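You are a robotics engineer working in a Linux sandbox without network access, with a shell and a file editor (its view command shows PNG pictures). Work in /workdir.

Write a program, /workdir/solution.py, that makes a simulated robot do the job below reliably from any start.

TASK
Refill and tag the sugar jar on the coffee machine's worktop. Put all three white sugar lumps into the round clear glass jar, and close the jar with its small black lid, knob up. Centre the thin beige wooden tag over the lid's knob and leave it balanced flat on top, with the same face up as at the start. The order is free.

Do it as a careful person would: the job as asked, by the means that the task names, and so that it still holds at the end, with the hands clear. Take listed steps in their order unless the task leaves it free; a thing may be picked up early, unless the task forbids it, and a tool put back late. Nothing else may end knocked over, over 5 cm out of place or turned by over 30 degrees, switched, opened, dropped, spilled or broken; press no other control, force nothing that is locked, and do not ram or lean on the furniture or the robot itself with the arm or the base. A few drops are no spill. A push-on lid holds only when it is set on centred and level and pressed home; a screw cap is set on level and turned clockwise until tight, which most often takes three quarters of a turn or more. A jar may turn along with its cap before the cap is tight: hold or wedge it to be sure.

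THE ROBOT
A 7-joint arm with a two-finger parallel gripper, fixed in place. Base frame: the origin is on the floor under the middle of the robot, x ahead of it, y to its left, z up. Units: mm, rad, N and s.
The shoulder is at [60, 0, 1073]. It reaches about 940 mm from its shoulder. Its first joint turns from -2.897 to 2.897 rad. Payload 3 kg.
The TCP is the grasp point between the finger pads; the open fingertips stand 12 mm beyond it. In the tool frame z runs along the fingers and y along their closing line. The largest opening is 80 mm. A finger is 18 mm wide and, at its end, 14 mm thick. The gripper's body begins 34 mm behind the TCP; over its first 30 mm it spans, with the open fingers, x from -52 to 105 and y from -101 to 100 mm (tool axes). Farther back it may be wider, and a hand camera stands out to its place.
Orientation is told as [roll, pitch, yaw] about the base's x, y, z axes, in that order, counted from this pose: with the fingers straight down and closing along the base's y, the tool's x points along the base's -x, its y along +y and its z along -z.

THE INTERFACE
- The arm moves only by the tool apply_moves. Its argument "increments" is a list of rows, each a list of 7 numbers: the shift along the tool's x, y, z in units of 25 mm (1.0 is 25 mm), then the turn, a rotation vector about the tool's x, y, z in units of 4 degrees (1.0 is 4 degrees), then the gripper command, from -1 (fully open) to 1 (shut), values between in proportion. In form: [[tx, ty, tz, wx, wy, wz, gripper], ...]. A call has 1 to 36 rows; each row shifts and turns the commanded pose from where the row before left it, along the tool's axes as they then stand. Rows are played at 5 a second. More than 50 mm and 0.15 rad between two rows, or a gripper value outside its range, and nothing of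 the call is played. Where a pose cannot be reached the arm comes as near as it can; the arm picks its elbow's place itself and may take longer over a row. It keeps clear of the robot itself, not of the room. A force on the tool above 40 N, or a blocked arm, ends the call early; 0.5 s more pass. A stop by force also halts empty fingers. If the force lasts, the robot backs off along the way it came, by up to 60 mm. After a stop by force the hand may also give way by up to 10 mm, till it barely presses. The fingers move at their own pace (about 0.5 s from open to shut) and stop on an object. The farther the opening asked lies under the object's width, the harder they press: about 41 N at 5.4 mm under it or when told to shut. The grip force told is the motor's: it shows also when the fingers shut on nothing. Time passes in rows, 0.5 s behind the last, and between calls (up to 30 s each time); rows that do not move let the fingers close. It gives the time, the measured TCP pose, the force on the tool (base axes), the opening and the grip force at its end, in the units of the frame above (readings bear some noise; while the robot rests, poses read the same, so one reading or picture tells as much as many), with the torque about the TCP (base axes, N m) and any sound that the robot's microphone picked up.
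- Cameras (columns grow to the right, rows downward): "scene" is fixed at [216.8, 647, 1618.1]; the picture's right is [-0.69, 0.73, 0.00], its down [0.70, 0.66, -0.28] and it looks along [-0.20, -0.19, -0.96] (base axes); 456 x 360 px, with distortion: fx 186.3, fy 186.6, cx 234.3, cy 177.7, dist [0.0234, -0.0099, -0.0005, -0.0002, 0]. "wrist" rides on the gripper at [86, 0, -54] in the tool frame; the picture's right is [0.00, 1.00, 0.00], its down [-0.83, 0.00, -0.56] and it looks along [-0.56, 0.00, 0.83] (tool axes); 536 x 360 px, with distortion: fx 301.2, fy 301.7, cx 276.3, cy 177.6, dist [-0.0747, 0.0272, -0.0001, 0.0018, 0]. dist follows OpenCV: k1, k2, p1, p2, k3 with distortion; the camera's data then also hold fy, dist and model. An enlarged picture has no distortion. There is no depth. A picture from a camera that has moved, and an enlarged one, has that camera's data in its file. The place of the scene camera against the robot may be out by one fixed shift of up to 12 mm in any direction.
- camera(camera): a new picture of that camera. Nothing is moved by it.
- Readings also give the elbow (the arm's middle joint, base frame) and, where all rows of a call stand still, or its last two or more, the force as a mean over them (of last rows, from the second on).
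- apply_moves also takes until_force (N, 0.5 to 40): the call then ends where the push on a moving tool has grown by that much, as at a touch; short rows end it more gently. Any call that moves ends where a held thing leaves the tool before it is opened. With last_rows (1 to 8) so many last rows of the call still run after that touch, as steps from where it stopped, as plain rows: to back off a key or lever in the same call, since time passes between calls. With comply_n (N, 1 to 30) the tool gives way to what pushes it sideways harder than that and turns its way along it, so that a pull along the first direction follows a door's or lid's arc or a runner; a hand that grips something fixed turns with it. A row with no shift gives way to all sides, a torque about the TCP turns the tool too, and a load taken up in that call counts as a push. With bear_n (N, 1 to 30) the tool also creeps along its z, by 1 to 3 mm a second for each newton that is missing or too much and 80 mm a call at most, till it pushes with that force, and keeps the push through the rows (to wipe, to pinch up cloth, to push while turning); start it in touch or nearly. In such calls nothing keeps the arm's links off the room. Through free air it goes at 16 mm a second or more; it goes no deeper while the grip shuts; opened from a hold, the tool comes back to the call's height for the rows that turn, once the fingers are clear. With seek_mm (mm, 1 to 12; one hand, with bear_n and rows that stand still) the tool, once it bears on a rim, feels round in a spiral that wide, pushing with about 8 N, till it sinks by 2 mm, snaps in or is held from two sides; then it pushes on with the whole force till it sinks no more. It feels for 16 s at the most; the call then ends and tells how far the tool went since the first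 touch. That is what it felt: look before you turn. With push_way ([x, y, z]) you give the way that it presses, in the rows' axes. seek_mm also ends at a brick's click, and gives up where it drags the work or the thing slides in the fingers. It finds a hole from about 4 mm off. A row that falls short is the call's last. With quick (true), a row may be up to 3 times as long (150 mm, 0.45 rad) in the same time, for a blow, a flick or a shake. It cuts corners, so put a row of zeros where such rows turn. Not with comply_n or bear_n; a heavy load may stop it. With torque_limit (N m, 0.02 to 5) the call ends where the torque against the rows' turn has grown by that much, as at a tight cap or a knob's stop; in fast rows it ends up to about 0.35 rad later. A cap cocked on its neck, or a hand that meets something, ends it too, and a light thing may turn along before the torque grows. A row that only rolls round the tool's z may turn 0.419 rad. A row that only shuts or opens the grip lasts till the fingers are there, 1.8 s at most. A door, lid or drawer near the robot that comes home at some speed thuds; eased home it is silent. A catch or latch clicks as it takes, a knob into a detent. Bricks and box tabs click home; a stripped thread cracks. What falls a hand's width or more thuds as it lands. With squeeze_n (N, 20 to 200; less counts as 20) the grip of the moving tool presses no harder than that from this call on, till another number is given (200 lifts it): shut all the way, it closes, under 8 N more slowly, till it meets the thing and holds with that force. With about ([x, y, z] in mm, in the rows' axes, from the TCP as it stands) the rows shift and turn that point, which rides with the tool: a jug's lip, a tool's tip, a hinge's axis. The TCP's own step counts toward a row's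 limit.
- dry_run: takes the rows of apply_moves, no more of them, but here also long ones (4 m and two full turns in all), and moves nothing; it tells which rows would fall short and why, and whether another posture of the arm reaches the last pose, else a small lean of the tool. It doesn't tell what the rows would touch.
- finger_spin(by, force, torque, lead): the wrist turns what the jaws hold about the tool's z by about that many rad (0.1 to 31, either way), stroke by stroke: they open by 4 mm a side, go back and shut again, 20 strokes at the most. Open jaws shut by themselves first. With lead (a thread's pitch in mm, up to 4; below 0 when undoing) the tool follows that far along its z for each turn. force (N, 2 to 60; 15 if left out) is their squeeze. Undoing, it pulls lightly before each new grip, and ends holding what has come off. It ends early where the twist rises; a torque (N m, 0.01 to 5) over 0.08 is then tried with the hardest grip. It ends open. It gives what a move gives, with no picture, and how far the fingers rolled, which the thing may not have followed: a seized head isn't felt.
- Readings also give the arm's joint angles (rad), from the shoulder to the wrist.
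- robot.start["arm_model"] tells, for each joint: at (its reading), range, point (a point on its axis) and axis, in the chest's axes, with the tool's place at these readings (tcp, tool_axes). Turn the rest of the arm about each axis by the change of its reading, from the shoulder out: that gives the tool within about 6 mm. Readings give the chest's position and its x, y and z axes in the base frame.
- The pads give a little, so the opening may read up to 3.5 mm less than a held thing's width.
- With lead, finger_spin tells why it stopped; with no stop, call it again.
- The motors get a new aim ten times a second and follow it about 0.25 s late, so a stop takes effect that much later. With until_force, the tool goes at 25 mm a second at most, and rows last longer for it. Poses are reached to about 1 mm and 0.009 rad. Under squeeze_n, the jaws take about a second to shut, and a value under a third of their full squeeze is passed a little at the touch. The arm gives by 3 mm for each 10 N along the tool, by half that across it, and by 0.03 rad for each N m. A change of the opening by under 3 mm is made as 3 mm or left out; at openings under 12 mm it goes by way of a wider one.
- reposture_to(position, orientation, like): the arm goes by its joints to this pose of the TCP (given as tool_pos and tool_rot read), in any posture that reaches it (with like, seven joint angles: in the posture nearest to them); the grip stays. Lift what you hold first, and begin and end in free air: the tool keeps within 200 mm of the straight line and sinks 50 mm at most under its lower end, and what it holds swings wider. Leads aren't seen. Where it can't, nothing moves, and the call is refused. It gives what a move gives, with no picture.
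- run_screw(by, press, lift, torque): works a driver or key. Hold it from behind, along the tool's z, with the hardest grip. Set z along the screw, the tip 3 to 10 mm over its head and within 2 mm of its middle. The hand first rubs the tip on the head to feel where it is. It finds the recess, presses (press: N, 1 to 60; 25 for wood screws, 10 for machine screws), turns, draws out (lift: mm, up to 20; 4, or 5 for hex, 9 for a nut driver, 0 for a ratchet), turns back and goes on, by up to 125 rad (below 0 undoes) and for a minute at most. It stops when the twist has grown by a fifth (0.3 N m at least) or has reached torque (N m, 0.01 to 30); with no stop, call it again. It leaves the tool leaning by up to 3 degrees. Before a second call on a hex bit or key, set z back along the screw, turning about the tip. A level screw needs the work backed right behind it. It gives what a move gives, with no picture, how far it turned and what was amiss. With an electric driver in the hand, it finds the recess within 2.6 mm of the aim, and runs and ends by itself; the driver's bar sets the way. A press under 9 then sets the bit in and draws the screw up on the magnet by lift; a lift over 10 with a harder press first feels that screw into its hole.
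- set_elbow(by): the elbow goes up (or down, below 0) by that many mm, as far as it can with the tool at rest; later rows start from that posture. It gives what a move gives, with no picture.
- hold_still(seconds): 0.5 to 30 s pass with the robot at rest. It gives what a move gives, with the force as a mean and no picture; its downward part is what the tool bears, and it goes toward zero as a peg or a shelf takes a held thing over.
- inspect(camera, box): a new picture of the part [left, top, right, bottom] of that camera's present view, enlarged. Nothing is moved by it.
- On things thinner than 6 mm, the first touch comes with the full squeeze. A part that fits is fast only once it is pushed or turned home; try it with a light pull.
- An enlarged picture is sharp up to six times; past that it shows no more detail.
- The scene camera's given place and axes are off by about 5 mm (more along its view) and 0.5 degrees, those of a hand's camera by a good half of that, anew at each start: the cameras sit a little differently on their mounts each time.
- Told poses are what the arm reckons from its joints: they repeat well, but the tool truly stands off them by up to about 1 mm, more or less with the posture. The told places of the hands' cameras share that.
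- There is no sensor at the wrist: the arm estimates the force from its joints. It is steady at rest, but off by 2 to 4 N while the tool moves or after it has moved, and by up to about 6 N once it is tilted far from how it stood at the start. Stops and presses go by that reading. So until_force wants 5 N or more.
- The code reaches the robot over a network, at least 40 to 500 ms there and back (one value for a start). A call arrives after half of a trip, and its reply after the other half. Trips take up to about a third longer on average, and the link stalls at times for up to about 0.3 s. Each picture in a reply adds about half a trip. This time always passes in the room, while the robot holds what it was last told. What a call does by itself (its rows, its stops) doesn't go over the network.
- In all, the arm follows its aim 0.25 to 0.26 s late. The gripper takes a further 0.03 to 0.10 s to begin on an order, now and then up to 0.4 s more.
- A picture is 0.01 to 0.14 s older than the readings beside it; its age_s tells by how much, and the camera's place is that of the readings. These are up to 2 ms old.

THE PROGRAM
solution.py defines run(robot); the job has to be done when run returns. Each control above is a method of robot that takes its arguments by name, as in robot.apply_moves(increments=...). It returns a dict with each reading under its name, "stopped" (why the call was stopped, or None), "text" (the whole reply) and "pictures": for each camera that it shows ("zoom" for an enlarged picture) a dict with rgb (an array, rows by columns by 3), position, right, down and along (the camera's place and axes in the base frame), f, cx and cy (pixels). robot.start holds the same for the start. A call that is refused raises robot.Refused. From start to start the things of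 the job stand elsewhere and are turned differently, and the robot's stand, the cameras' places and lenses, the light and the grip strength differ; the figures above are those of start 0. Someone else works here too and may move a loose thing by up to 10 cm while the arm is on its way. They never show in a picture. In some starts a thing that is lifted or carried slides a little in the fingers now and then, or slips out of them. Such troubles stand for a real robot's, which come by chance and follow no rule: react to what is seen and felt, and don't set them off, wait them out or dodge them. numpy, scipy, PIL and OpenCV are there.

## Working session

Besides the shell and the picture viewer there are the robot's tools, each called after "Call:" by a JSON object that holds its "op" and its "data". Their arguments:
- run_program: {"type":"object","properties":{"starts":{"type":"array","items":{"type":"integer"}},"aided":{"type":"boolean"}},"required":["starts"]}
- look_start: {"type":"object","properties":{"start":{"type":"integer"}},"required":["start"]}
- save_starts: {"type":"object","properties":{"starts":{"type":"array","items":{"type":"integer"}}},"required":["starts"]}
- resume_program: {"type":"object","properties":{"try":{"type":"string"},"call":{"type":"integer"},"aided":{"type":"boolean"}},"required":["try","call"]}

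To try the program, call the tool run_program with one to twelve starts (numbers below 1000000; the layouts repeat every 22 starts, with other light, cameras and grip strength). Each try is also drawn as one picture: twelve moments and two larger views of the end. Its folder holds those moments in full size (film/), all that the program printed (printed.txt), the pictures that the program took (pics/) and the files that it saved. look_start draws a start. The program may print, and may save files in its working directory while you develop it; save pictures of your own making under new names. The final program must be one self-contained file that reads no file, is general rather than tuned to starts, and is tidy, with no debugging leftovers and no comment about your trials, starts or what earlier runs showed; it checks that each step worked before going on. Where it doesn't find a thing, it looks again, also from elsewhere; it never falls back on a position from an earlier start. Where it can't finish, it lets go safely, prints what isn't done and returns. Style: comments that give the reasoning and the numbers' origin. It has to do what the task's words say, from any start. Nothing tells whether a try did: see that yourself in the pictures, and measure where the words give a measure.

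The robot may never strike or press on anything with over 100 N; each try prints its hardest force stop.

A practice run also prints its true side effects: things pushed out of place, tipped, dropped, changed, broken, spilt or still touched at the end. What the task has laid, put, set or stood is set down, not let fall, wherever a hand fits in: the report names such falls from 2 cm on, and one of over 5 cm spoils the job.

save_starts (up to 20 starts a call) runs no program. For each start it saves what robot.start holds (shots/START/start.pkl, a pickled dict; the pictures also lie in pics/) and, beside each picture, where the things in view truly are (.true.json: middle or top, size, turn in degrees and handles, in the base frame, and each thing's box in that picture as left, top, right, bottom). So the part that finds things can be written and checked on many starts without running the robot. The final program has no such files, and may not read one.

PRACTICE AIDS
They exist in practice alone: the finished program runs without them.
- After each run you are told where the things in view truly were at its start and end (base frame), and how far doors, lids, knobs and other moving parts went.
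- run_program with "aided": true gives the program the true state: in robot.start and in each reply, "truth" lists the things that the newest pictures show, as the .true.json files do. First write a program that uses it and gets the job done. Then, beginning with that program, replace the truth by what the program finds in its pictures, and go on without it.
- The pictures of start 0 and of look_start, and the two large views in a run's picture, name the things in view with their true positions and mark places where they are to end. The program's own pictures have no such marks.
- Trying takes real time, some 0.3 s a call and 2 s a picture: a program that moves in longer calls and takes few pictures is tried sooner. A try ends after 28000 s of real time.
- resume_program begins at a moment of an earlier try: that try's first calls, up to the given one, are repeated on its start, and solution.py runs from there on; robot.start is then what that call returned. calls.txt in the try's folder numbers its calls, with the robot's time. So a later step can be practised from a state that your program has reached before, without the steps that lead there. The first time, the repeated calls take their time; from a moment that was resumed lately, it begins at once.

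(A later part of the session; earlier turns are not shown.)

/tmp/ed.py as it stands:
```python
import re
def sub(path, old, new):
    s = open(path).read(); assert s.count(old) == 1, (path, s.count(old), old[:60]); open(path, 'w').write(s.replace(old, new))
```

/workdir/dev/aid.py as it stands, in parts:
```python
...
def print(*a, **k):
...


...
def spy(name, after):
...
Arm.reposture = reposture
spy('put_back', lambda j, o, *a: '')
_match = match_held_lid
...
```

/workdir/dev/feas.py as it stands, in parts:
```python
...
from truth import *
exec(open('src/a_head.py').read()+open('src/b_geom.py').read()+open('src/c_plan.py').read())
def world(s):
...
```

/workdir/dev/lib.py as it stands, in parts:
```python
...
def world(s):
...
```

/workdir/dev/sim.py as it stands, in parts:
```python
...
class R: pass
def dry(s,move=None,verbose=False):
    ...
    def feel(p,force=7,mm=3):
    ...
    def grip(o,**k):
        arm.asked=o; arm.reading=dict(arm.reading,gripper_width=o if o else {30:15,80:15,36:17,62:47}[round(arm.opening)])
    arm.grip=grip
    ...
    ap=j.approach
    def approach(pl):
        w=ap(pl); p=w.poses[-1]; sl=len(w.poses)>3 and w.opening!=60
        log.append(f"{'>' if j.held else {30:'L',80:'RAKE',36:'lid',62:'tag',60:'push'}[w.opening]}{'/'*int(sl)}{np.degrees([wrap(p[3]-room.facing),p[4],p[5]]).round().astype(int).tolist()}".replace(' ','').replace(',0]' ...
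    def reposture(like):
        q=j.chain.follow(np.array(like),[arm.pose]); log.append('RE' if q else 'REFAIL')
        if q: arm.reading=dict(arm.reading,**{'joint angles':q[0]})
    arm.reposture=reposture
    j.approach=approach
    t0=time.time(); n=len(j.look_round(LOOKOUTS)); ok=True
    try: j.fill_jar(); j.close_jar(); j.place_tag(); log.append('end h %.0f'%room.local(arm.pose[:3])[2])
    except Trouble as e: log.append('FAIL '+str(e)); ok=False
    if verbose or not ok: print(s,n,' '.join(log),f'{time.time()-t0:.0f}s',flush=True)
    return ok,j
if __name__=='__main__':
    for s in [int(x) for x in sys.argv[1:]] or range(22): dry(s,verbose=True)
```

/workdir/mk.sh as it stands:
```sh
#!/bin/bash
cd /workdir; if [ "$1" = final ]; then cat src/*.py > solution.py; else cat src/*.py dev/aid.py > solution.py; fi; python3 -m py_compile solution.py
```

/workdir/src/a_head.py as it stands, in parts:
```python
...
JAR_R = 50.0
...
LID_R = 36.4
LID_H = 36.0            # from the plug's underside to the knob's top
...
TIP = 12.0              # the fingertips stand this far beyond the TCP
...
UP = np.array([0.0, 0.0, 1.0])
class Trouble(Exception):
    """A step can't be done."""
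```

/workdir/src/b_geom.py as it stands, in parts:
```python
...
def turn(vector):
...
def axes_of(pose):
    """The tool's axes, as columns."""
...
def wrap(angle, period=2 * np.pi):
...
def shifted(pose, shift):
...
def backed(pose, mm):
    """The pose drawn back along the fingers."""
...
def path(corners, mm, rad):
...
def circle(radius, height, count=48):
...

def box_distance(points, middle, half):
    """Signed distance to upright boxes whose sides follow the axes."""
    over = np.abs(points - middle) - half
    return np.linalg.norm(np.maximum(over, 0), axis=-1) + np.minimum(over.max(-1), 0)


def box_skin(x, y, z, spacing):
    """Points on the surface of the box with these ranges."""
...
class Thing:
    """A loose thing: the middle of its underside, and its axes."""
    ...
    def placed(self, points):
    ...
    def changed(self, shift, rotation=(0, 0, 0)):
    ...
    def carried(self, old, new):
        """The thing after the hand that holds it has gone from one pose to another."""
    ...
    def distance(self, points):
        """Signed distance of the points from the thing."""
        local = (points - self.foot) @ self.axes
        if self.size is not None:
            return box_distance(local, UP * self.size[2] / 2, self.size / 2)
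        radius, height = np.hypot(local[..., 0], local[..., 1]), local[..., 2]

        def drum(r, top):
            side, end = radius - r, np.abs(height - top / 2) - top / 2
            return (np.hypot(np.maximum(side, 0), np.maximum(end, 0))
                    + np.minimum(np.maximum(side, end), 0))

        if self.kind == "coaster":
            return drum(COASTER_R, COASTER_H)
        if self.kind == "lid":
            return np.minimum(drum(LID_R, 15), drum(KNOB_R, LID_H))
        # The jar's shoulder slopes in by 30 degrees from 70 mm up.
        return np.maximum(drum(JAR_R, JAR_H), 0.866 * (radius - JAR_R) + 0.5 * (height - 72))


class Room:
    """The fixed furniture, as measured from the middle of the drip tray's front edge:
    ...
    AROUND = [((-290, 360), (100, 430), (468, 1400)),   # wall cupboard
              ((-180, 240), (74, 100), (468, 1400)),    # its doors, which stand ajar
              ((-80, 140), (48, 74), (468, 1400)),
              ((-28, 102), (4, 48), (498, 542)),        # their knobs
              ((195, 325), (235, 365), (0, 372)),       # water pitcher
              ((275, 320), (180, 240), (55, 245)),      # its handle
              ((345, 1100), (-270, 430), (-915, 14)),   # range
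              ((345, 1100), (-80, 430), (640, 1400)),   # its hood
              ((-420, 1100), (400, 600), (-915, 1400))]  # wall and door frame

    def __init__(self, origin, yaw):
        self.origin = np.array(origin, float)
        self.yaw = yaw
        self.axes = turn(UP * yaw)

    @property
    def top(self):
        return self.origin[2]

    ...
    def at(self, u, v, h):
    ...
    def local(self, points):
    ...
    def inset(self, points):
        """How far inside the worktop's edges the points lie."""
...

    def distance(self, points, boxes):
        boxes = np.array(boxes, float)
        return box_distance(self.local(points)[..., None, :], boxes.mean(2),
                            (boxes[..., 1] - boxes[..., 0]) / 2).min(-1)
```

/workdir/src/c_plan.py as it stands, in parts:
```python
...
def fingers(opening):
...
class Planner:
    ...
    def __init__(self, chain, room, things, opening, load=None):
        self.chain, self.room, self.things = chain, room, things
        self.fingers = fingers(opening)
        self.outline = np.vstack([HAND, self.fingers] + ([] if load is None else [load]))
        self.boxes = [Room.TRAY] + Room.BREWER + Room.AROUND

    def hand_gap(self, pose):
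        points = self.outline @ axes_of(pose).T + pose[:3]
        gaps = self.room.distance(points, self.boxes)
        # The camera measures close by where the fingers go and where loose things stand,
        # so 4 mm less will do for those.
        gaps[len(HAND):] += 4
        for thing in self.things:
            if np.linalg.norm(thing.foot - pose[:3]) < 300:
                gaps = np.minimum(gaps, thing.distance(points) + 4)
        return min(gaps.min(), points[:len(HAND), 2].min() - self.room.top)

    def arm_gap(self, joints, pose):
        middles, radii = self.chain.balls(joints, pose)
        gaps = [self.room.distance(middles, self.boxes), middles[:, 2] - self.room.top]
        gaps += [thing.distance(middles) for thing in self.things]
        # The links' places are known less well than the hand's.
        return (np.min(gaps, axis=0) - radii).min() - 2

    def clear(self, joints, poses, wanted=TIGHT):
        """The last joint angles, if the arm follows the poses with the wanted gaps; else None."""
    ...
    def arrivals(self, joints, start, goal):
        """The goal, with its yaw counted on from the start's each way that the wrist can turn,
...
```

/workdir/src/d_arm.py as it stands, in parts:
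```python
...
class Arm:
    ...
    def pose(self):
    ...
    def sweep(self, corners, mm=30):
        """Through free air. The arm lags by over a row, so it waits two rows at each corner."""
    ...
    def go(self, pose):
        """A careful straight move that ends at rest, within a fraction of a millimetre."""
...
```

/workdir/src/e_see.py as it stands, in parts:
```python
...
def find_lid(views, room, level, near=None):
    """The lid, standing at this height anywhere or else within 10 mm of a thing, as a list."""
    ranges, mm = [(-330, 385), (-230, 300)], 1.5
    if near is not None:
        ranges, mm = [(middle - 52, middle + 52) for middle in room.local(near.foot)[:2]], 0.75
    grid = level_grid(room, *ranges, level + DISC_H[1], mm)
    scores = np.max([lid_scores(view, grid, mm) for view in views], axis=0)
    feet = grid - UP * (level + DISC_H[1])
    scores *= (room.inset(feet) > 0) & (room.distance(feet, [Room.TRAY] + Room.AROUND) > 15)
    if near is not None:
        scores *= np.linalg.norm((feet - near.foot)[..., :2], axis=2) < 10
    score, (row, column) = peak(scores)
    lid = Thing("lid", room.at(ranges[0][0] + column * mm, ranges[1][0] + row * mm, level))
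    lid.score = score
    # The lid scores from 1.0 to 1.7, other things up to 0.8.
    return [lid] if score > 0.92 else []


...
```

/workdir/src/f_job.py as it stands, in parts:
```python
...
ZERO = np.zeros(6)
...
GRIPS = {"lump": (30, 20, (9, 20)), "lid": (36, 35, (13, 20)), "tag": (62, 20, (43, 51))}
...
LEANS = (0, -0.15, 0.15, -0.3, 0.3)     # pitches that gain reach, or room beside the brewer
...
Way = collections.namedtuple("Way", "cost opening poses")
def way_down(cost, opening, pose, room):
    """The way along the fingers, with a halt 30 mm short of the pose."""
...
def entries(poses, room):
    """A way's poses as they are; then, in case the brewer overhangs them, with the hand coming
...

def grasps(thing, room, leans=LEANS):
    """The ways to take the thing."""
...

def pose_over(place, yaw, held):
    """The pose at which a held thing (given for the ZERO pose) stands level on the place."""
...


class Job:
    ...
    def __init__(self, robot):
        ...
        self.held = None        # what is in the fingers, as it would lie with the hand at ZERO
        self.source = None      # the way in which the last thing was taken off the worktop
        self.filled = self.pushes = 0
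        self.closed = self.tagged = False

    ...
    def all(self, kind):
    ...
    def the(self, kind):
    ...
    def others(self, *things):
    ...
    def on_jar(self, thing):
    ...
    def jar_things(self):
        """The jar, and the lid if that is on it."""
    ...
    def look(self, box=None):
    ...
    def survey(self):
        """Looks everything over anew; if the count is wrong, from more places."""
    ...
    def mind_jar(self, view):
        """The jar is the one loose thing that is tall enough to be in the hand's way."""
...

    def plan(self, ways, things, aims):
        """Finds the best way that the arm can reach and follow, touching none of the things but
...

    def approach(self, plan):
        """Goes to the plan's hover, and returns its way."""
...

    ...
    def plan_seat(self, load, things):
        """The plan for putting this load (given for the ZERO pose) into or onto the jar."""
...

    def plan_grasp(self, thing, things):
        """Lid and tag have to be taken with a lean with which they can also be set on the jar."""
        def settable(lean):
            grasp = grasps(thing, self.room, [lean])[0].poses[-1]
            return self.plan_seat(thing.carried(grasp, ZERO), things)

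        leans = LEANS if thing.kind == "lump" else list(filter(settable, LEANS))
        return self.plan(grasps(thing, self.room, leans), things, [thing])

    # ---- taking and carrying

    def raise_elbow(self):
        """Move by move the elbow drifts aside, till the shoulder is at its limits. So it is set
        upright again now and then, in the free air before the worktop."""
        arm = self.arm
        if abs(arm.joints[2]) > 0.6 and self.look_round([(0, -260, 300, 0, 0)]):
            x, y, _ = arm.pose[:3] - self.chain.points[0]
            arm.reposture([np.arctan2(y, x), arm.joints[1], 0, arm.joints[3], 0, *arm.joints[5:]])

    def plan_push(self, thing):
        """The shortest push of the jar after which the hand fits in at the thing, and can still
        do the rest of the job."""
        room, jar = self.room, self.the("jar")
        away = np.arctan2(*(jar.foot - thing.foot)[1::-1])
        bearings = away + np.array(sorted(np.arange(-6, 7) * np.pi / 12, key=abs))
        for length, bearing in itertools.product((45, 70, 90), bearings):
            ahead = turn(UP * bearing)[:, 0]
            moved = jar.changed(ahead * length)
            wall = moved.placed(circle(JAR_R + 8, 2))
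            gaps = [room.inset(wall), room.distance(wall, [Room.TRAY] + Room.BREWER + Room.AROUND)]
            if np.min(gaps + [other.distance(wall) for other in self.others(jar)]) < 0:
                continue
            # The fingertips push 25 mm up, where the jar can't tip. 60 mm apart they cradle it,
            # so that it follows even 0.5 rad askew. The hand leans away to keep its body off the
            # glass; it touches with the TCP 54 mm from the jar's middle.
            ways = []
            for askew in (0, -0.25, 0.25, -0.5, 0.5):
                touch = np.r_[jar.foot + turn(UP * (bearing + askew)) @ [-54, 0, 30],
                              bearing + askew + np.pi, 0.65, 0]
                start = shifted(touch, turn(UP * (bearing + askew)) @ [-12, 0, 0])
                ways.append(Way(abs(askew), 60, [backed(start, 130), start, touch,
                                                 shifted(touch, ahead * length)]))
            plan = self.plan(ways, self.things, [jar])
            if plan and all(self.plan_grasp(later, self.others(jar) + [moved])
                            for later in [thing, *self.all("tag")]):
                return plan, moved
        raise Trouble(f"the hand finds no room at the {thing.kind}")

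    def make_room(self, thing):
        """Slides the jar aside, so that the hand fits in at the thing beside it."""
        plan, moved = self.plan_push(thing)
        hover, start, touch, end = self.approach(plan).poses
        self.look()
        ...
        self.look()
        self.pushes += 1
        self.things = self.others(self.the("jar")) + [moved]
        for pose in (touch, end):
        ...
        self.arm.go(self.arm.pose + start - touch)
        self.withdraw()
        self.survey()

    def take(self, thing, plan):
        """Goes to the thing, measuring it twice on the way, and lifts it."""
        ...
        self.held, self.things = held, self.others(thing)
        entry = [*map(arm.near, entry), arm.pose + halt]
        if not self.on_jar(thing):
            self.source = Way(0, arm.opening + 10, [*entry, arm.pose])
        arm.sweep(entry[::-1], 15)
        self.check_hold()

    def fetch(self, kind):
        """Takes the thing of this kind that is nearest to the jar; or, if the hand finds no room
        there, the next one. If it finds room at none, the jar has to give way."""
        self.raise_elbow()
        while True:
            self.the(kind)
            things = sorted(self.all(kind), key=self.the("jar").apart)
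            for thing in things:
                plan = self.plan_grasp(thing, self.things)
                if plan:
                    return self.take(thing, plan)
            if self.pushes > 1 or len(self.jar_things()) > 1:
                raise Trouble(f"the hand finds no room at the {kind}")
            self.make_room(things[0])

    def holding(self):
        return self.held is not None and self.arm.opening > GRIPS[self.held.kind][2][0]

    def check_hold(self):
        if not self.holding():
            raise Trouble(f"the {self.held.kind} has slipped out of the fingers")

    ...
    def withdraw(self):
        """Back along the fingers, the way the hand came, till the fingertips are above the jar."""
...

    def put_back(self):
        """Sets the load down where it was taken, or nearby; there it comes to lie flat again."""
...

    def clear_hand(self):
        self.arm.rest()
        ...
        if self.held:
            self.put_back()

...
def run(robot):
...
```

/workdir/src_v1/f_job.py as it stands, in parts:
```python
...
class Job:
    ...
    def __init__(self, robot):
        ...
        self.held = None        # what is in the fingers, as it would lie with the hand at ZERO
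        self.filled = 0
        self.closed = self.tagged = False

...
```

```bash
cd /workdir && cat > dev/t26.py <<'E'
import sys; A=sys.argv[1:]; sys.argv=sys.argv[:1]; __name__='x'
exec(open('dev/sim.py').read())
import cProfile,pstats
cProfile.run('dry(21,verbose=True); dry(8,verbose=True)','/tmp/prof')
pstats.Stats('/tmp/prof').sort_stats('cumtime').print_stats(22)
room,T=world(6); print('base',room.local(np.array([60,0,915.])))
for t in T: print(t.kind,room.local(t.foot),np.degrees(wrap(t.yaw-room.yaw)))
E
python3 dev/t26.py | cut -c1-150 | grep -v '^$'
```

```text
21 6 RE L[-34,0] >[-22,0] L[-115,40] >[-22,0] L[4,0] >[-22,0] lid[0,0] >[-22,0] tag/[-19,0] >[-22,0] end h 365 7s
8 6 L[-46,0] >[-45,-9] L[-8,0] >[-45,-9] L/[-23,-23] >[-45,-9] lid[0,0] >[-68,0] tag[-15,0] >[-68,0] end h 365 6s
Mon Dec 28 08:34:39 2026    /tmp/prof
         5145282 function calls in 12.788 seconds
   Ordered by: cumulative time
   List reduced from 247 to 22 due to restriction <22>
   ncalls  tottime  percall  cumtime  percall filename:lineno(function)
        1    0.000    0.000   12.788   12.788 {built-in method builtins.exec}
        1    0.000    0.000   12.788   12.788 <string>:1(<module>)
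        2    0.000    0.000   12.787    6.394 <string>:4(dry)
       40    0.006    0.000    9.668    0.242 <string>:1254(plan)
        2    0.000    0.000    9.162    4.581 <string>:1497(fill_jar)
        6    0.000    0.000    8.884    1.481 <string>:1483(add_lump)
       10    0.000    0.000    8.863    0.886 <string>:1416(fetch)
       10    0.004    0.000    8.430    0.843 <string>:1314(plan_grasp)
     2038    0.005    0.000    8.132    0.004 {built-in method builtins.any}
       71    0.024    0.000    8.016    0.113 <string>:388(route)
      839    0.006    0.000    7.998    0.010 <string>:347(clear)
     9597    0.258    0.000    7.663    0.001 <string>:329(hand_gap)
     9173    0.012    0.000    6.672    0.001 <string>:350(<genexpr>)
    11630    0.054    0.000    5.944    0.001 <string>:231(distance)
    27041    1.404    0.000    5.868    0.000 <string>:104(box_distance)
   124741    4.520    0.000    4.520    0.000 {method 'reduce' of 'numpy.ufunc' objects}
       30    0.006    0.000    4.295    0.143 <string>:1297(plan_seat)
       10    0.000    0.000    3.081    0.308 <string>:1438(bring)
    27121    0.013    0.000    2.948    0.000 {method 'max' of 'numpy.ndarray' objects}
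      532    0.159    0.000    2.388    0.004 <string>:286(follow)
base [-257.6  -608.11    0.  ]
lump [-268.21 -173.24    0.  ] 4.999999999999995
jar [-172.75  100.41    0.  ] 72.0
lump [-90.72 103.24   0.  ] -90.0
lump [-111.23 -105.36    0.  ] -36.0
lid [260.   0.   8.] 0.0
tag [ 86.05 -65.05   0.  ] 24.000000000000007
coaster [260.   0.   0.] 45.0
```

```bash
cd /workdir && cat > /tmp/e4.py <<'E'
exec(open('/tmp/ed.py').read())
J='src/f_job.py'; S='src/e_see.py'; G='src/b_geom.py'; P='src/c_plan.py'
sub(G,'''def box_distance(points, middle, half):
    """Signed distance to upright boxes whose sides follow the axes."""
    over = np.abs(points - middle) - half
    return np.linalg.norm(np.maximum(over, 0), axis=-1) + np.minimum(over.max(-1), 0)
''','''def box_distance(points, box):
    """Signed distance to the box with these ranges along the axes."""
    x, y, z = (np.abs(points[..., i] - (low + high) / 2) - (high - low) / 2
               for i, (low, high) in enumerate(box))
    return (np.sqrt(np.maximum(x, 0) ** 2 + np.maximum(y, 0) ** 2 + np.maximum(z, 0) ** 2)
            + np.minimum(np.maximum(np.maximum(x, y), z), 0))
''')
sub(G,'return box_distance(local, UP * self.size[2] / 2, self.size / 2)','return box_distance(local, self.size[:, None] * [(-0.5, 0.5), (-0.5, 0.5), (0, 1)])')
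sub(G,'''    def distance(self, points, boxes):
        boxes = np.array(boxes, float)
        return box_distance(self.local(points)[..., None, :], boxes.mean(2),
                            (boxes[..., 1] - boxes[..., 0]) / 2).min(-1)
''','''    def distance(self, points, boxes=ALL, within=np.inf):
        """How far the points are from the nearest of the boxes, up to the given distance."""
        local = self.local(points)
        flat, boxes = local.reshape(-1, 3), np.array(boxes, float)
        near = ((boxes[..., 0] < flat.max(0) + within) & (boxes[..., 1] > flat.min(0) - within))
        gaps = [box_distance(local, box) for box in boxes[near.all(1)]]
        return np.min(gaps + [np.full(local.shape[:-1], within)], axis=0)
''')
sub(G,'''(-915, 1400))]  # wall and door frame
''','''(-915, 1400))]  # wall and door frame
    ALL = [TRAY] + BREWER + AROUND
''')
sub(P,'''        self.boxes = [Room.TRAY] + Room.BREWER + Room.AROUND
''','')
sub(P,'gaps = self.room.distance(points, self.boxes)','gaps = self.room.distance(points, within=30.0)')
sub(P,'gaps = [self.room.distance(middles, self.boxes), middles','gaps = [self.room.distance(middles, within=110.0), middles')
sub(P,'if np.linalg.norm(thing.foot - pose[:3]) < 300:','if thing.distance(points.mean(0)) < 200:')
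sub(J,'room.distance(wall, [Room.TRAY] + Room.BREWER + Room.AROUND)','room.distance(wall)')
sub(S,'room.distance(feet, [Room.TRAY] + Room.AROUND) > 15','room.distance(feet) > 15')
E
python3 /tmp/e4.py; python3 dev/t26.py | cut -c1-150 | grep -v '^$' | head -24
```

```text
21 6 RE L[-34,0] >[-22,0] L[-115,40] >[-22,0] L[4,0] >[-22,0] lid[0,0] >[-22,0] tag/[-19,0] >[-22,0] end h 365 4s
8 6 L[-46,0] >[-45,-9] L[-8,0] >[-45,-9] L/[-23,-23] >[-45,-9] lid[0,0] >[-68,0] tag[-15,0] >[-68,0] end h 365 4s
Mon Dec 28 08:35:03 2026    /tmp/prof
         5275353 function calls in 8.507 seconds
   Ordered by: cumulative time
   List reduced from 250 to 22 due to restriction <22>
   ncalls  tottime  percall  cumtime  percall filename:lineno(function)
        1    0.000    0.000    8.507    8.507 {built-in method builtins.exec}
        1    0.000    0.000    8.507    8.507 <string>:1(<module>)
        2    0.000    0.000    8.507    4.254 <string>:4(dry)
        2    0.000    0.000    6.186    3.093 <string>:1502(fill_jar)
       10    0.000    0.000    6.141    0.614 <string>:1421(fetch)
        6    0.000    0.000    5.993    0.999 <string>:1488(add_lump)
       10    0.005    0.000    5.758    0.576 <string>:1319(plan_grasp)
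       40    0.005    0.000    5.551    0.139 <string>:1259(plan)
     2038    0.004    0.000    4.266    0.002 {built-in method builtins.any}
       71    0.022    0.000    4.224    0.059 <string>:393(route)
      839    0.004    0.000    4.105    0.005 <string>:352(clear)
     9597    0.199    0.000    3.199    0.000 <string>:334(hand_gap)
     9173    0.008    0.000    2.700    0.000 <string>:355(<genexpr>)
       30    0.006    0.000    2.486    0.083 <string>:1302(plan_seat)
      532    0.161    0.000    2.430    0.005 <string>:292(follow)
       30    0.113    0.004    1.725    0.057 <string>:1012(grasps)
       10    0.000    0.000    1.707    0.171 <string>:1443(bring)
```

```bash
cd /workdir && cat > dev/mc.py <<'E'
import sys; A=sys.argv[1:]; sys.argv=sys.argv[:1]; __name__='x'
exec(open('dev/sim.py').read())
def rim(t):
    if t.kind=='jar': return t.placed(circle(JAR_R,2))
    if t.kind=='lid': return t.placed(circle(LID_R,2))
    x,y,_=t.size/2; return t.placed(box_skin((-x,x),(-y,y),(2,2.1),8))
def free(room,t,T,gap):
    p=rim(t)
    return room.inset(p).min()>(gap-5) and room.distance(p).min()>gap and all(o.distance(p).min()>gap and t.distance(o.foot+UP*2)>0 for o in T)
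def scenario(s,mode,kind,rng):
    """displace one thing; lumps are gone when lid or tag are concerned"""
    def move(room,T):
        jar=[t for t in T if t.kind=='jar'][0]
        if kind in('lid','tag'): T[:]=[t for t in T if t.kind!='lump']
        c=[t for t in T if t.kind==kind]; t=c[rng.integers(len(c))]; T.remove(t)
        if kind=='lump' and s==6: T[:]=[t for t in T if t.kind!='lump']
        for _ in range(999):
            a=turn(UP*rng.uniform(0,7))[:,0]
            if mode=='moved': n=t.changed(a*rng.uniform(40,100)); gap=10
            else: n=Thing(kind,jar.foot+a*rng.uniform(55,150),turn(UP*rng.uniform(0,7))); gap=1
            n.foot[2]=room.top
            if free(room,n,T,gap): break
        else: n=t
        T.append(n); move.info=f'{kind} at {room.local(n.foot)[:2].round()} yaw {np.degrees(wrap(n.yaw-room.yaw,np.pi)):.0f} jar {room.local(jar.foot)[:2].round()} base {room.local(np.array([60,0,915.]))[:2].round()}'
    return move
if A:
  for case in A[2:]:
    mode,kind=case.split(':'); bad=n=0; t0=time.time()
    for k in range(int(A[1])):
        s=k%22
        if s==6 and kind=='jar': continue
        mv=scenario(s,mode,kind,np.random.default_rng(k))
        if A[0]=='direct': Job.make_room=lambda *a: (_ for _ in ()).throw(Trouble('needs room'))
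        import io,contextlib; f=io.StringIO()
        with contextlib.redirect_stdout(f): ok,j=dry(s,mv,verbose=True)
        n+=1; bad+=not ok
        if not ok or 'PUSH' in f.getvalue() or 'draw' in f.getvalue(): print('  ',k,mv.info,'|',f.getvalue().strip()[-90:],flush=True)
    print(case,bad,'of',n,f'{time.time()-t0:.0f}s',flush=True)
E
(timeout 570 python3 dev/mc.py direct 44 moved:tag moved:lid near:tag near:lid > /tmp/s1.txt 2>&1 & timeout 570 python3 dev/mc.py direct 44 moved:lump moved:jar near:lump > /tmp/s2.txt 2>&1; wait); cut -c1-75,130-200 /tmp/s1.txt /tmp/s2.txt | cut -c1-130
```

```text
   10 tag at [228. -96.] yaw -10 jar [-176.  -96.] base [  92. -708.] | 10 ag 1s
   12 tag at [143.  37.] yaw 51 jar [-209. -141.] base [  92. -657.] | 12 6 tag 1s
   27 tag at [136.  30.] yaw -1 jar [-196. -122.] base [  92. -708.] | 5 5  1s
   29 tag at [ 247. -100.] yaw -19 jar [-191.  -86.] base [ 143. -707.] | 7tag 1s
moved:tag 4 of 44 51s
moved:lid 0 of 44 64s
   0 tag at [-147.  121.] yaw 51 jar [-229.   17.] base [  92. -607.] | 0 6g 1s
   1 tag at [-90. -55.] yaw 85 jar [-180.  -82.] base [ 142. -607.] | 1 6 l1s
   3 tag at [ -46. -145.] yaw 46 jar [-113.  -96.] base [  42. -658.] | 3 6g 0s
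   5 tag at [ -66. -104.] yaw 72 jar [-196. -122.] base [  92. -708.] | 5 5g 0s
   6 tag at [-187.   14.] yaw 13 jar [-173.  100.] base [-258. -608.] | 6 5e tag 5s
   7 tag at [-242. -153.] yaw -23 jar [-191.  -86.] base [ 143. -707.] | 7 ag 1s
   8 tag at [-197.  -34.] yaw -32 jar [-155.   32.] base [ 193. -558.] | 8  tag 1s
   9 tag at [-177.   61.] yaw -73 jar [-246.   15.] base [  92. -708.] | 9  tag 2s
   10 tag at [-202.    4.] yaw -80 jar [-176.  -96.] base [  92. -708.] | 1 tag 1s
   11 tag at [ 106. -126.] yaw 71 jar [ -12. -128.] base [  92. -657.] | 11tag 0s
   13 tag at [-139.    2.] yaw 11 jar [-153.  -79.] base [ 143. -658.] | 13tag 1s
   14 tag at [-143.  -64.] yaw 85 jar [-243. -122.] base [ 142. -607.] | 14tag 1s
   18 tag at [-162.   65.] yaw -89 jar [-193.  -79.] base [  93. -658.] | 1 tag 1s
   19 tag at [-193.  107.] yaw -27 jar [-223.   28.] base [  93. -658.] | 1 tag 1s
   21 tag at [-163.  120.] yaw 78 jar [-181.    7.] base [  92. -607.] | 21 the tag 1s
   23 tag at [-181.   35.] yaw 27 jar [-180.  -82.] base [ 142. -607.] | 1 ag 1s
   25 tag at [-96.  32.] yaw -86 jar [-113.  -96.] base [  42. -658.] | 3 6g 1s
   26 tag at [-225.  -46.] yaw 2 jar [-181. -139.] base [  92. -708.] | 4 5g 0s
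   27 tag at [-154.  -39.] yaw -62 jar [-196. -122.] base [  92. -708.] | 5tag 1s
   28 tag at [-150.  223.] yaw 57 jar [-173.  100.] base [-258. -608.] | 6 he tag 5s
   29 tag at [-148.    7.] yaw 73 jar [-191.  -86.] base [ 143. -707.] | 7 ag 1s
   30 tag at [-228.   94.] yaw 82 jar [-155.   32.] base [ 193. -558.] | 8  tag 1s
   31 tag at [-241.   97.] yaw -14 jar [-246.   15.] base [  92. -708.] | 9e tag 2s
   32 tag at [-212.    7.] yaw 16 jar [-176.  -96.] base [  92. -708.] | 10tag 0s
   34 tag at [-114.  -41.] yaw -38 jar [-209. -141.] base [  92. -657.] | 1the tag 1s
   35 tag at [-252.  -80.] yaw 60 jar [-153.  -79.] base [ 143. -658.] | 13tag 1s
   37 tag at [-78. -58.] yaw 73 jar [-177.    6.] base [  92. -708.] | 15 5tag 1s
   38 tag at [-138.   -9.] yaw 41 jar [-234.  -44.] base [  42. -707.] | 16tag 1s
   40 tag at [ -81. -125.] yaw 63 jar [-193.  -79.] base [  93. -658.] | 18tag 1s
   41 tag at [-174.  146.] yaw -84 jar [-223.   28.] base [  93. -658.] | 1 tag 1s
   42 tag at [-256.  -72.] yaw 71 jar [-178. -147.] base [ 143. -658.] | 20he tag 0s
   43 tag at [-133.  107.] yaw 63 jar [-181.    7.] base [  92. -607.] | 21 the tag 1s
near:tag 32 of 44 41s
   0 lid at [-147.  121.] yaw 51 jar [-229.   17.] base [  92. -607.] | 0 6
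   1 lid at [-90. -55.] yaw 85 jar [-180.  -82.] base [ 142. -607.] | 1 6 F
   3 lid at [-114.   -4.] yaw 72 jar [-113.  -96.] base [  42. -658.] | 3 6
   13 lid at [-133.   15.] yaw 13 jar [-153.  -79.] base [ 143. -658.] | 13
   19 lid at [-117.   24.] yaw -10 jar [-223.   28.] base [  93. -658.] | 1
   21 lid at [-163.  120.] yaw 78 jar [-181.    7.] base [  92. -607.] | 21
   28 lid at [-150.  223.] yaw 57 jar [-173.  100.] base [-258. -608.] | 6 
   30 lid at [-228.   94.] yaw 82 jar [-155.   32.] base [ 193. -558.] | 8 
   31 lid at [-164.  122.] yaw 45 jar [-246.   15.] base [  92. -708.] | 9 
   41 lid at [-174.  146.] yaw -84 jar [-223.   28.] base [  93. -658.] | 1
   43 lid at [-133.  107.] yaw 63 jar [-181.    7.] base [  92. -607.] | 21
near:lid 11 of 44 38s
   2 lump at [104. 174.] yaw -20 jar [-201.  -75.] base [  -0. -590.] | 2 6
   6 lump at [-94. 146.] yaw -90 jar [-173.  100.] base [-258. -608.] | 6 5
   7 lump at [-136.  -31.] yaw -28 jar [-191.  -86.] base [ 143. -707.] | 7
moved:lump 3 of 44 111s
   4 jar at [-149.  -76.] yaw 52 jar [-181. -139.] base [  92. -708.] | 4 5
   26 jar at [-155.  -61.] yaw 52 jar [-181. -139.] base [  92. -708.] | 4 
   32 jar at [-200.  -26.] yaw 39 jar [-176.  -96.] base [  92. -708.] | 10
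   34 jar at [-135.  -83.] yaw -13 jar [-209. -141.] base [  92. -657.] | 1 4s
   37 jar at [-153.   84.] yaw -30 jar [-177.    6.] base [  92. -708.] | 1
moved:jar 5 of 42 226s
   1 lump at [-152.  -19.] yaw 65 jar [-180.  -82.] base [ 142. -607.] | 1 m 5s
   8 lump at [-142.  116.] yaw 1 jar [-155.   32.] base [ 193. -558.] | 8 63s
   15 lump at [-91.  24.] yaw 63 jar [-177.    6.] base [  92. -708.] | 15 m 3s
   19 lump at [-178.   95.] yaw 69 jar [-223.   28.] base [  93. -658.] | 1
   22 lump at [-266.   69.] yaw -53 jar [-229.   17.] base [  92. -607.] | 
   25 lump at [-60. -43.] yaw 13 jar [-113.  -96.] base [  42. -658.] | 3 6
   26 lump at [-227.  -99.] yaw -29 jar [-181. -139.] base [  92. -708.] | 4s
   28 lump at [-136.  179.] yaw 36 jar [-173.  100.] base [-258. -608.] | 6
   31 lump at [-209.  128.] yaw 55 jar [-246.   15.] base [  92. -708.] | 94s
   33 lump at [ 27. -54.] yaw 59 jar [ -12. -128.] base [  92. -657.] | 11 
   41 lump at [-156.   19.] yaw 17 jar [-223.   28.] base [  93. -658.] | 1
near:lump 11 of 44 129s
```

```bash
cd /workdir && cp -r src src_v2 && cat > /tmp/e5.py <<'E'
exec(open('/tmp/ed.py').read())
J='src/f_job.py'
def between(path,a,b,new):
    s=open(path).read(); i=s.index(a); j=s.index(b,i); open(path,'w').write(s[:i]+new+s[j:])
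between(J,'def grasps(','def pose_over(','''def grasps(thing, room, leans=None):
    """The ways to take the thing squarely, with these leans; without them, in any manner."""
    opening = GRIPS[thing.kind][0]
    period = {"lump": np.pi / 2, "tag": np.pi, "lid": np.pi / 6}[thing.kind]
    turns, skews = np.arange(0, 2 * np.pi - 0.1, period), [0]
    manners = [(0, opening, 0, 0, 0)]   # cost, opening, roll, and the shifts ahead and aside
    if leans is None:
        leans = np.linspace(-0.7, 0.7, 15)      # beyond that the hand's body meets the worktop
        if thing.kind == "lump":
            # Up to 0.4 rad askew, the shutting pads turn a thing square to themselves.
            skews = [0, -0.2, 0.2, -0.4, 0.4]
            # With more roll the higher pad would pass over the lump. In a corner the hand may
            # also come wide open and off centre: one finger then rakes the lump in.
            manners += [(0.4, opening, roll, 0, 0) for roll in (-0.1, 0.1)]
            manners += [(1, 80, 0, 0, aside) for aside in (-28, 28)]
        elif thing.kind == "tag":
            skews = [0, -0.2, 0.2, -0.4, 0.4]
            manners = [(abs(ahead) / 50, 72, 0, ahead, 0) for ahead in (0, -28, 28)]
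    ways = []
    for side, skew, pitch, manner in itertools.product(turns, skews, leans, manners):
        cost, opening, roll, ahead, aside = manner
        yaw = (room.facing if thing.kind == "lid" else thing.yaw) + side
        pose = np.r_[thing.foot + turn(UP * yaw) @ [ahead, 0, 0], yaw + skew, pitch, roll]
        axes = axes_of(pose)
        if thing.kind == "lid":
            # The pads cover the knob, with the fingertips 20 mm above the lid's underside.
            aim, tips = LID_H - 10, 20
        else:
            aim, tips = thing.size[2] / 2, 3
        # The thing's middle, or the knob's, comes to lie 4 mm from the pads' ends.
        pose = shifted(pose, UP * aim - axes[:, 2] * (TIP - 4) + axes[:, 1] * aside)
        pose[2] = thing.foot[2] + tips - (fingers(opening) @ axes[2]).min()
        cost += abs(pitch) + 1.5 * abs(skew) + 0.1 * abs(wrap(yaw - room.facing))
        ways.append(way_down(cost, opening, pose, room))
    return ways


''')
between(J,'    def plan_grasp(','    # ---- taking and carrying','''    def plan_grasp(self, thing, things):
        """Lid and tag have to be taken with a lean with which they can also be set on the jar."""
        def settable(lean):
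            grasp = grasps(thing, self.room, [lean])[0].poses[-1]
            return self.plan_seat(thing.carried(grasp, ZERO), things)

        if thing.kind == "lump":
            return self.plan(grasps(thing, self.room), things, [thing])
        for lean in LEANS:
            plan = self.plan(grasps(thing, self.room, [lean]), things, [thing])
            if plan and settable(lean):
                return plan
        return None

    def plan_put_down(self):
        """The plan for setting the load down in the open, so that it is easy to take again."""
        room, ways = self.room, []
        for u, v in itertools.product(range(-200, 300, 50), (-120, -70)):
            place = room.at(u, v, 0)
            gap = min([thing.distance(place) for thing in self.things if thing.kind != "jar"]
                      + [jar.distance(place) - 70 for jar in self.all("jar")]
                      + [room.distance(place)])
            if gap > 55:
                for yaw in room.facing + np.arange(-4, 4) * np.pi / 4:
                    cost = abs(u) / 300 + abs(yaw - room.facing) / 3 - min(gap, 100) / 100
                    ways.append(way_down(cost, self.arm.opening + 14,
                                         pose_over(place, yaw, self.held), room))
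        return self.plan(ways, self.things, [])

''')
between(J,'    def plan_push(','    def make_room(','''    def plan_push(self, thing):
        """The shortest push of the jar after which the hand fits in at the thing, and can still
        set a tag on top."""
        room, jar, beside = self.room, self.the("jar"), self.others(*self.jar_things())
        free = self.planner([other for other in beside if other is not thing], 80)
        taking = [way for way in grasps(thing, room) if self.fits(way, [thing, *self.jar_things()])]
        tag = Thing("tag", -UP * TIP)
        away = np.arctan2(*(jar.foot - thing.foot)[1::-1])
        bearings = away + np.array(sorted(np.arange(-6, 7) * np.pi / 12, key=abs))
        for length, bearing in itertools.product((45, 70, 95), bearings):
            ahead = turn(UP * bearing)[:, 0]
            moved = [part.changed(ahead * length) for part in self.jar_things()]
            wall = moved[0].placed(circle(JAR_R + 8, 2))
            gaps = [room.inset(wall), room.distance(wall)]
            if np.min(gaps + [other.distance(wall) for other in beside]) < 0:
                continue
            # The fingertips push 25 mm up, where the jar can't tip. 60 mm apart they cradle it,
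            # so that it follows even 0.5 rad askew. The hand leans away to keep its body off the
            # glass; it touches with the TCP 54 mm from the jar's middle.
            ways = []
            for askew in (0, -0.25, 0.25, -0.5, 0.5):
                touch = np.r_[jar.foot + turn(UP * (bearing + askew)) @ [-54, 0, 30],
                              bearing + askew + np.pi, 0.65, 0]
                start = shifted(touch, turn(UP * (bearing + askew)) @ [-12, 0, 0])
                ways.append(Way(abs(askew), 60, [backed(start, 130), start, touch,
                                                 shifted(touch, ahead * length)]))
            plan = self.plan(ways, self.things, self.jar_things())
            if (plan and self.plan(taking, beside + moved, [thing])
                    and self.plan_seat(tag, beside + moved)):
                return plan, moved
        raise Trouble(f"the hand finds no room at the {thing.kind}")

''')
sub(J,'''        free = self.planner([other for other in beside if other is not thing], 80)
''','')
between(J,'    def plan(self, ways','    def approach(','''    def reaches(self, planner, pose):
        return any(planner.arm_gap(arrival, pose) > planner.TIGHT - 1
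                   for _, arrival in planner.arrivals(self.arm.joints, self.arm.pose, pose))

    def fits(self, way, aims):
        """Whether hand and arm find room at the way's end."""
        planner, last = self.planner(self.others(*aims), way.opening), way.poses[-1]
        return planner.hand_gap(last) >= planner.TIGHT and self.reaches(planner, last)

    def plan(self, ways, things, aims):
        """Finds the best way that the arm can reach and follow, touching none of the things but
        the aims. Returns the route to its hover and the way, or None."""
        joints, here = self.arm.joints, self.arm.pose
        beside = [thing for thing in things if thing not in aims]
        planners = {opening: self.planner(beside, opening) for opening in {w.opening for w in ways}}
        queue = sorted((way.cost, number, False) for number, way in enumerate(ways))
        while queue:
            cost, number, weighed = heapq.heappop(queue)
            way = ways[number]
            close, last = planners[way.opening], way.poses[-1]
            if not weighed:
                # Each mm of gap that is missing to 16 mm counts like 2 degrees of lean.
                gap = close.hand_gap(last)
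                if gap >= close.TIGHT:
                    heapq.heappush(queue, (cost + 0.035 * max(16 - gap, 0), number, True))
            elif self.reaches(close, last):
                for poses in entries(way.poses, self.room):
                    line = np.vstack([poses[0], path(poses, 15, 1)])
                    if all(close.hand_gap(pose) >= close.TIGHT for pose in line[::-1]):
                        route = self.planner(things, way.opening).route(joints, here, poses[0])
                        if route and close.clear(route[1], line) is not None:
                            return route[0], way._replace(poses=poses)
        return None

''')
sub(J,'''self.things = self.others(self.the("jar")) + [moved]''','''self.things = self.others(*self.jar_things()) + moved''')
between(J,'    def fetch(','    def holding(','''    def fetch(self, kind):
        """Takes the thing of this kind that is nearest to the jar; or, if the hand finds no room
        there, the next one. If it finds room at none, the thing or the jar has to give way."""
        for _ in range(3):
            self.raise_elbow()
            self.the(kind)
            things = sorted(self.all(kind), key=self.the("jar").apart)
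            for thing in things:
                plan = self.plan_grasp(thing, self.things)
                if plan:
                    return self.take(thing, plan)
            plan = kind != "lump" and self.plan(grasps(thing, self.room), self.things, [thing])
            if plan:
                self.take(thing, plan)
                self.put_down()
            else:
                self.make_room(things[0])
            self.survey()
        raise Trouble(f"the hand finds no room at the {kind}")

''')
sub(J,'''        self.withdraw()
        self.survey()

    def take(''','''        self.withdraw()

    def take(''')
sub(J,'        self.pushes += 1\n','')
sub(J,'self.filled = self.pushes = 0','self.filled = 0')
sub(J,'''        self.source = None      # the way in which the last thing was taken off the worktop
''','')
sub(J,'''        entry = [*map(arm.near, entry), arm.pose + halt]
        if not self.on_jar(thing):
            self.source = Way(0, arm.opening + 10, [*entry, arm.pose])
        arm.sweep(entry[::-1], 15)
''','''        arm.sweep([arm.pose + halt, *map(arm.near, entry[::-1])], 15)
''')
between(J,'    def put_back(','    def clear_hand(','')
sub(J,'self.put_back()','self.put_down()')
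sub(J,'''    def fetch(''','''    def put_down(self):
        """Sets the load on the worktop; there it comes to lie flat again."""
        arm = self.arm
        way = self.approach(self.plan_put_down())
        *entry, last = way.poses
        self.mind_jar(self.look())
        for pose in entry[1:]:
            arm.go(pose)
        arm.feel(backed(last, -10))
        if arm.pose[2] > last[2] + 15:
            raise Trouble(f"the {self.held.kind} met something on its way down")
        arm.grip(way.opening)
        self.held = None
        arm.sweep([arm.near(pose) for pose in entry[::-1]], 10)

    def fetch(''')
E
python3 /tmp/e5.py && python3 - <<'E'
exec(open('/tmp/ed.py').read())
D='dev/sim.py'
sub(D,"{30:15,80:15,36:17,62:47}","{30:15,80:15,36:17,62:47,72:47}")
sub(D,"62:'tag',60:'push'}","62:'tag',60:'push',72:'TAG'}")
sub(D,"    j.approach=approach\n","""    j.approach=approach
    pd=j.put_down
    def put_down():
        h=j.held; g=arm.grip; log.append('draw')
        def gr(o,**k):
            t=h.carried(ZERO,arm.pose); t.foot[2]=room.top; t.axes=turn(UP*t.yaw); j.things.append(t); g(o)
        arm.grip=gr
        try: pd()
        finally: arm.grip=g
    j.put_down=put_down
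""")
sub('dev/aid.py',"spy('put_back'","spy('put_down'")
E
(timeout 570 python3 dev/mc.py direct 44 moved:tag near:tag near:lid > /tmp/s1.txt 2>&1 & timeout 570 python3 dev/sim.py 6 > /tmp/s2.txt 2>&1; wait); cat /tmp/s2.txt; grep -vE "end h" /tmp/s1.txt | cut -c1-190; grep -c "end h" /tmp/s1.txt; grep "end h" /tmp/s1.txt | head -8
```

```text
6 5 L[-36,0] >[-68,0] L[5,0] >[-68,0] FAIL the hand finds no room at the lump 10s
moved:tag 0 of 44 34s
   1 tag at [-90. -55.] yaw 85 jar [-180.  -82.] base [ 142. -607.] | 1 6 lid[0,0] >[0,0] FAIL needs room 1s
   8 tag at [-197.  -34.] yaw -32 jar [-155.   32.] base [ 193. -558.] | 8 6 lid[0,0] >[-68,0] FAIL needs room 1s
   9 tag at [-177.   61.] yaw -73 jar [-246.   15.] base [  92. -708.] | 9 5 lid[0,-9] >[0,-9] FAIL needs room 1s
   13 tag at [-139.    2.] yaw 11 jar [-153.  -79.] base [ 143. -658.] | 13 6 lid[0,0] >[0,0] FAIL needs room 1s
   19 tag at [-193.  107.] yaw -27 jar [-223.   28.] base [  93. -658.] | 19 6 lid[0,0] >[0,0] FAIL needs room 1s
   21 tag at [-163.  120.] yaw 78 jar [-181.    7.] base [  92. -607.] | 21 6 RE lid[0,0] >[-22,0] FAIL needs room 1s
   25 tag at [-96.  32.] yaw -86 jar [-113.  -96.] base [  42. -658.] | 3 6 lid[0,0] >[0,0] FAIL needs room 1s
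   30 tag at [-228.   94.] yaw 82 jar [-155.   32.] base [ 193. -558.] | 8 6 lid[0,0] >[-68,0] TAG/[-177,11] draw >[0,11] tag[-11,0] FAIL the hand finds no room 4s
   31 tag at [-241.   97.] yaw -14 jar [-246.   15.] base [  92. -708.] | 9 5 lid[0,-9] >[0,-9] FAIL needs room 1s
   32 tag at [-212.    7.] yaw 16 jar [-176.  -96.] base [  92. -708.] | 10 5 lid[0,0] >[0,0] FAIL needs room 1s
   43 tag at [-133.  107.] yaw 63 jar [-181.    7.] base [  92. -607.] | 21 6 RE lid[0,0] >[-22,0] FAIL needs room 1s
near:tag 11 of 44 50s
   3 lid at [-114.   -4.] yaw 72 jar [-113.  -96.] base [  42. -658.] | 3 6 FAIL needs room 0s
   13 lid at [-133.   15.] yaw 13 jar [-153.  -79.] base [ 143. -658.] | 13 6 FAIL needs room 0s
   19 lid at [-117.   24.] yaw -10 jar [-223.   28.] base [  93. -658.] | 19 6 FAIL needs room 0s
   21 lid at [-163.  120.] yaw 78 jar [-181.    7.] base [  92. -607.] | 21 6 RE FAIL needs room 1s
   28 lid at [-150.  223.] yaw 57 jar [-173.  100.] base [-258. -608.] | 6 5 FAIL needs room 0s
   31 lid at [-164.  122.] yaw 45 jar [-246.   15.] base [  92. -708.] | 9 5 FAIL needs room 1s
   43 lid at [-133.  107.] yaw 63 jar [-181.    7.] base [  92. -607.] | 21 6 RE FAIL needs room 0s
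near:lid 7 of 44 24s
29
   10 tag at [228. -96.] yaw -10 jar [-176.  -96.] base [  92. -708.] | 10 5 lid[0,0] >[0,0] TAG[80,0] draw >[0,0] tag[0,0] >[0,0] end h 365 1s
   12 tag at [143.  37.] yaw 51 jar [-209. -141.] base [  92. -657.] | 12 6 lid[0,0] >[0,0] RE TAG/[-50,29] draw >/[-45,29] tag[-34,0] >[0,0] end h 365 2s
   27 tag at [136.  30.] yaw -1 jar [-196. -122.] base [  92. -708.] | 5 5 lid[0,0] >[0,0] TAG[-91,29] draw >/[-45,29] tag[-45,0] >[0,0] end h 365 2s
   29 tag at [ 247. -100.] yaw -19 jar [-191.  -86.] base [ 143. -707.] | 7 5 lid[0,0] >[0,0] TAG[71,0] draw >[0,0] tag[0,0] >[0,0] end h 365 1s
   0 tag at [-147.  121.] yaw 51 jar [-229.   17.] base [  92. -607.] | 0 6 lid[0,0] >[0,0] TAG[130,17] draw >/[0,17] tag[11,0] >[0,0] end h 365 2s
   3 tag at [ -46. -145.] yaw 46 jar [-113.  -96.] base [  42. -658.] | 3 6 lid[0,0] >[0,0] TAG/[-67,23] draw >[-45,23] tag[-22,0] >[0,0] end h 365 1s
   5 tag at [ -66. -104.] yaw 72 jar [-196. -122.] base [  92. -708.] | 5 5 lid[0,0] >[0,0] TAG[-30,6] draw >[0,6] tag[11,0] >[0,0] end h 365 1s
   6 tag at [-187.   14.] yaw 13 jar [-173.  100.] base [-258. -608.] | 6 5 lid[0,-9] >[-45,-9] TAG[-66,-6] draw >[0,-6] tag[-11,0] >[-68,0] end h 365 2s
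```

```bash
cd /workdir && cat > dev/t27.py <<'E'
import sys; A=sys.argv[1:]; sys.argv=sys.argv[:1]; __name__='x'
exec(open('dev/sim.py').read())
Job.make_room=lambda *a: (_ for _ in ()).throw(Trouble('needs room'))
ok,j=dry(6); self=j; thing=j.the('lump')
room, jar, beside = self.room, self.the("jar"), self.others(*self.jar_things())
t0=time.time(); taking = [way for way in grasps(thing, room) if self.fits(way, [thing, *self.jar_things()])]
print(len(taking),time.time()-t0)
for w in taking[:60]: print((w.opening,*np.degrees([wrap(w.poses[-1][3]-room.facing),*w.poses[-1][4:]]).round().astype(int).tolist()),end=' ')
print()
tag = Thing("tag", -UP * TIP)
for length in (30,45,60,70,95):
  for b in range(75,200,15):
    bearing=room.yaw+np.radians(b); ahead = turn(UP * bearing)[:, 0]
    moved = [part.changed(ahead * length) for part in self.jar_things()]
    ways=[]
    for askew in (0, -0.25, 0.25, -0.5, 0.5):
        touch = np.r_[jar.foot + turn(UP * (bearing + askew)) @ [-54, 0, 30], bearing + askew + np.pi, 0.65, 0]
        st = shifted(touch, turn(UP * (bearing + askew)) @ [-12, 0, 0])
        ways.append(Way(abs(askew), 60, [backed(st, 130), st, touch, shifted(touch, ahead * length)]))
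    p=self.plan(ways, self.things, self.jar_things()); g=self.plan(taking, beside + moved, [thing]); s=self.plan_seat(tag, beside + moved)
    print(length,b,room.local(moved[0].foot)[:2].round(),'push',p and p[1].cost,'grasp',g and (g[1].opening,np.degrees([wrap(g[1].poses[-1][3]-room.facing),*g[1].poses[-1][4:]]).round()),'seat',bool(s))
E
python3 dev/t27.py
```

```text
6 5 L[-36,0] >[-68,0] L[5,0] >[-68,0] FAIL needs room 3s
80 1.0421934127807617
(30, -90, -29, 0) (30, -90, -29, -6) (30, -90, -29, 6) (80, -90, -29, 0) (80, -90, -29, 0) (30, -90, -23, 0) (30, -90, -23, -6) (30, -90, -23, 6) (80, -90, -23, 0) (30, -90, -17, 0) (30, -90, -17, -6) (30, -90, -17, 6) (80, -90, -17, 0) (30, -90, -11, 6) (80, -90, -11, 0) (30, -101, -29, 0) (30, -101, -29, -6) (80, -101, -29, 0) (30, -101, -23, -6) (80, -101, -23, 0) (80, -101, -17, 0) (30, -79, -29, 0) (30, -79, -29, -6) (30, -79, -29, 6) (80, -79, -29, 0) (30, -79, -23, 0) (30, -79, -23, -6) (30, -79, -23, 6) (80, -79, -23, 0) (30, -79, -17, 0) (30, -79, -17, -6) (30, -79, -17, 6) (30, -67, -29, 0) (30, -67, -29, 6) (80, -67, -29, 0) (30, -67, -23, 6) (80, -67, -23, 0) (30, 90, 17, 0) (30, 90, 17, -6) (80, 90, 17, 0) (30, 90, 23, 0) (30, 90, 23, -6) (30, 90, 23, 6) (80, 90, 23, 0) (30, 90, 29, 0) (30, 90, 29, -6) (30, 90, 29, 6) (80, 90, 29, 0) (30, 90, 34, 0) (30, 90, 34, -6) (30, 90, 34, 6) (80, 90, 34, 0) (30, 90, 40, 0) (30, 90, 40, -6) (30, 90, 40, 6) (80, 90, 40, 0) (80, 79, 17, 0) (30, 79, 23, 6) (80, 79, 23, 0) (30, 79, 29, 0) 
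30 75 [-165.  129.] push 0 grasp None seat True
30 90 [-173.  130.] push 0.25 grasp None seat True
30 105 [-181.  129.] push 0.5 grasp None seat True
30 120 [-188.  126.] push None grasp None seat True
30 135 [-194.  122.] push None grasp None seat True
30 150 [-199.  115.] push None grasp None seat True
30 165 [-202.  108.] push None grasp None seat True
30 180 [-203.  100.] push None grasp None seat True
30 195 [-202.   93.] push None grasp None seat True
45 75 [-161.  144.] push 0 grasp None seat True
45 90 [-173.  145.] push 0.25 grasp None seat True
45 105 [-184.  144.] push 0.5 grasp None seat True
45 120 [-195.  139.] push None grasp None seat True
45 135 [-205.  132.] push None grasp None seat True
45 150 [-212.  123.] push None grasp None seat True
45 165 [-216.  112.] push None grasp None seat True
45 180 [-218.  100.] push None grasp None seat True
45 195 [-216.   89.] push None grasp None seat True
60 75 [-157.  158.] push 0 grasp None seat True
60 90 [-173.  160.] push 0.25 grasp None seat True
60 105 [-188.  158.] push 0.5 grasp None seat True
60 120 [-203.  152.] push None grasp (30, array([-79., -17.,   0.])) seat True
60 135 [-215.  143.] push None grasp (30, array([-79., -17.,  -6.])) seat True
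60 150 [-225.  130.] push None grasp (30, array([-67., -23.,   6.])) seat True
60 165 [-231.  116.] push None grasp None seat True
60 180 [-233.  100.] push None grasp None seat True
60 195 [-231.   85.] push None grasp None seat True
70 75 [-155.  168.] push 0 grasp None seat False
70 90 [-173.  170.] push 0.25 grasp None seat False
70 105 [-191.  168.] push 0.5 grasp (30, array([-90., -17.,  -6.])) seat False
70 120 [-208.  161.] push None grasp (30, array([-79., -17.,   0.])) seat True
70 135 [-222.  150.] push None grasp (30, array([-79., -17.,   0.])) seat True
70 150 [-233.  135.] push None grasp (30, array([-79., -17.,  -6.])) seat True
70 165 [-240.  119.] push None grasp (30, array([-67., -29.,   0.])) seat True
70 180 [-243.  100.] push None grasp None seat True
70 195 [-240.   82.] push None grasp None seat True
95 75 [-148.  192.] push 0 grasp None seat False
95 90 [-173.  195.] push 0.25 grasp None seat False
95 105 [-197.  192.] push 0.5 grasp (30, array([-90., -17.,   0.])) seat False
95 120 [-220.  183.] push None grasp (30, array([-90., -17.,   0.])) seat False
95 135 [-240.  168.] push None grasp (30, array([-90., -17.,   0.])) seat False
95 150 [-255.  148.] push None grasp (30, array([90., 34.,  0.])) seat True
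95 165 [-265.  125.] push None grasp (30, array([90., 34.,  0.])) seat True
95 180 [-268.  100.] push None grasp (30, array([90., 34.,  0.])) seat True
95 195 [-265.   76.] push None grasp (30, array([90., 34.,  0.])) seat True
```

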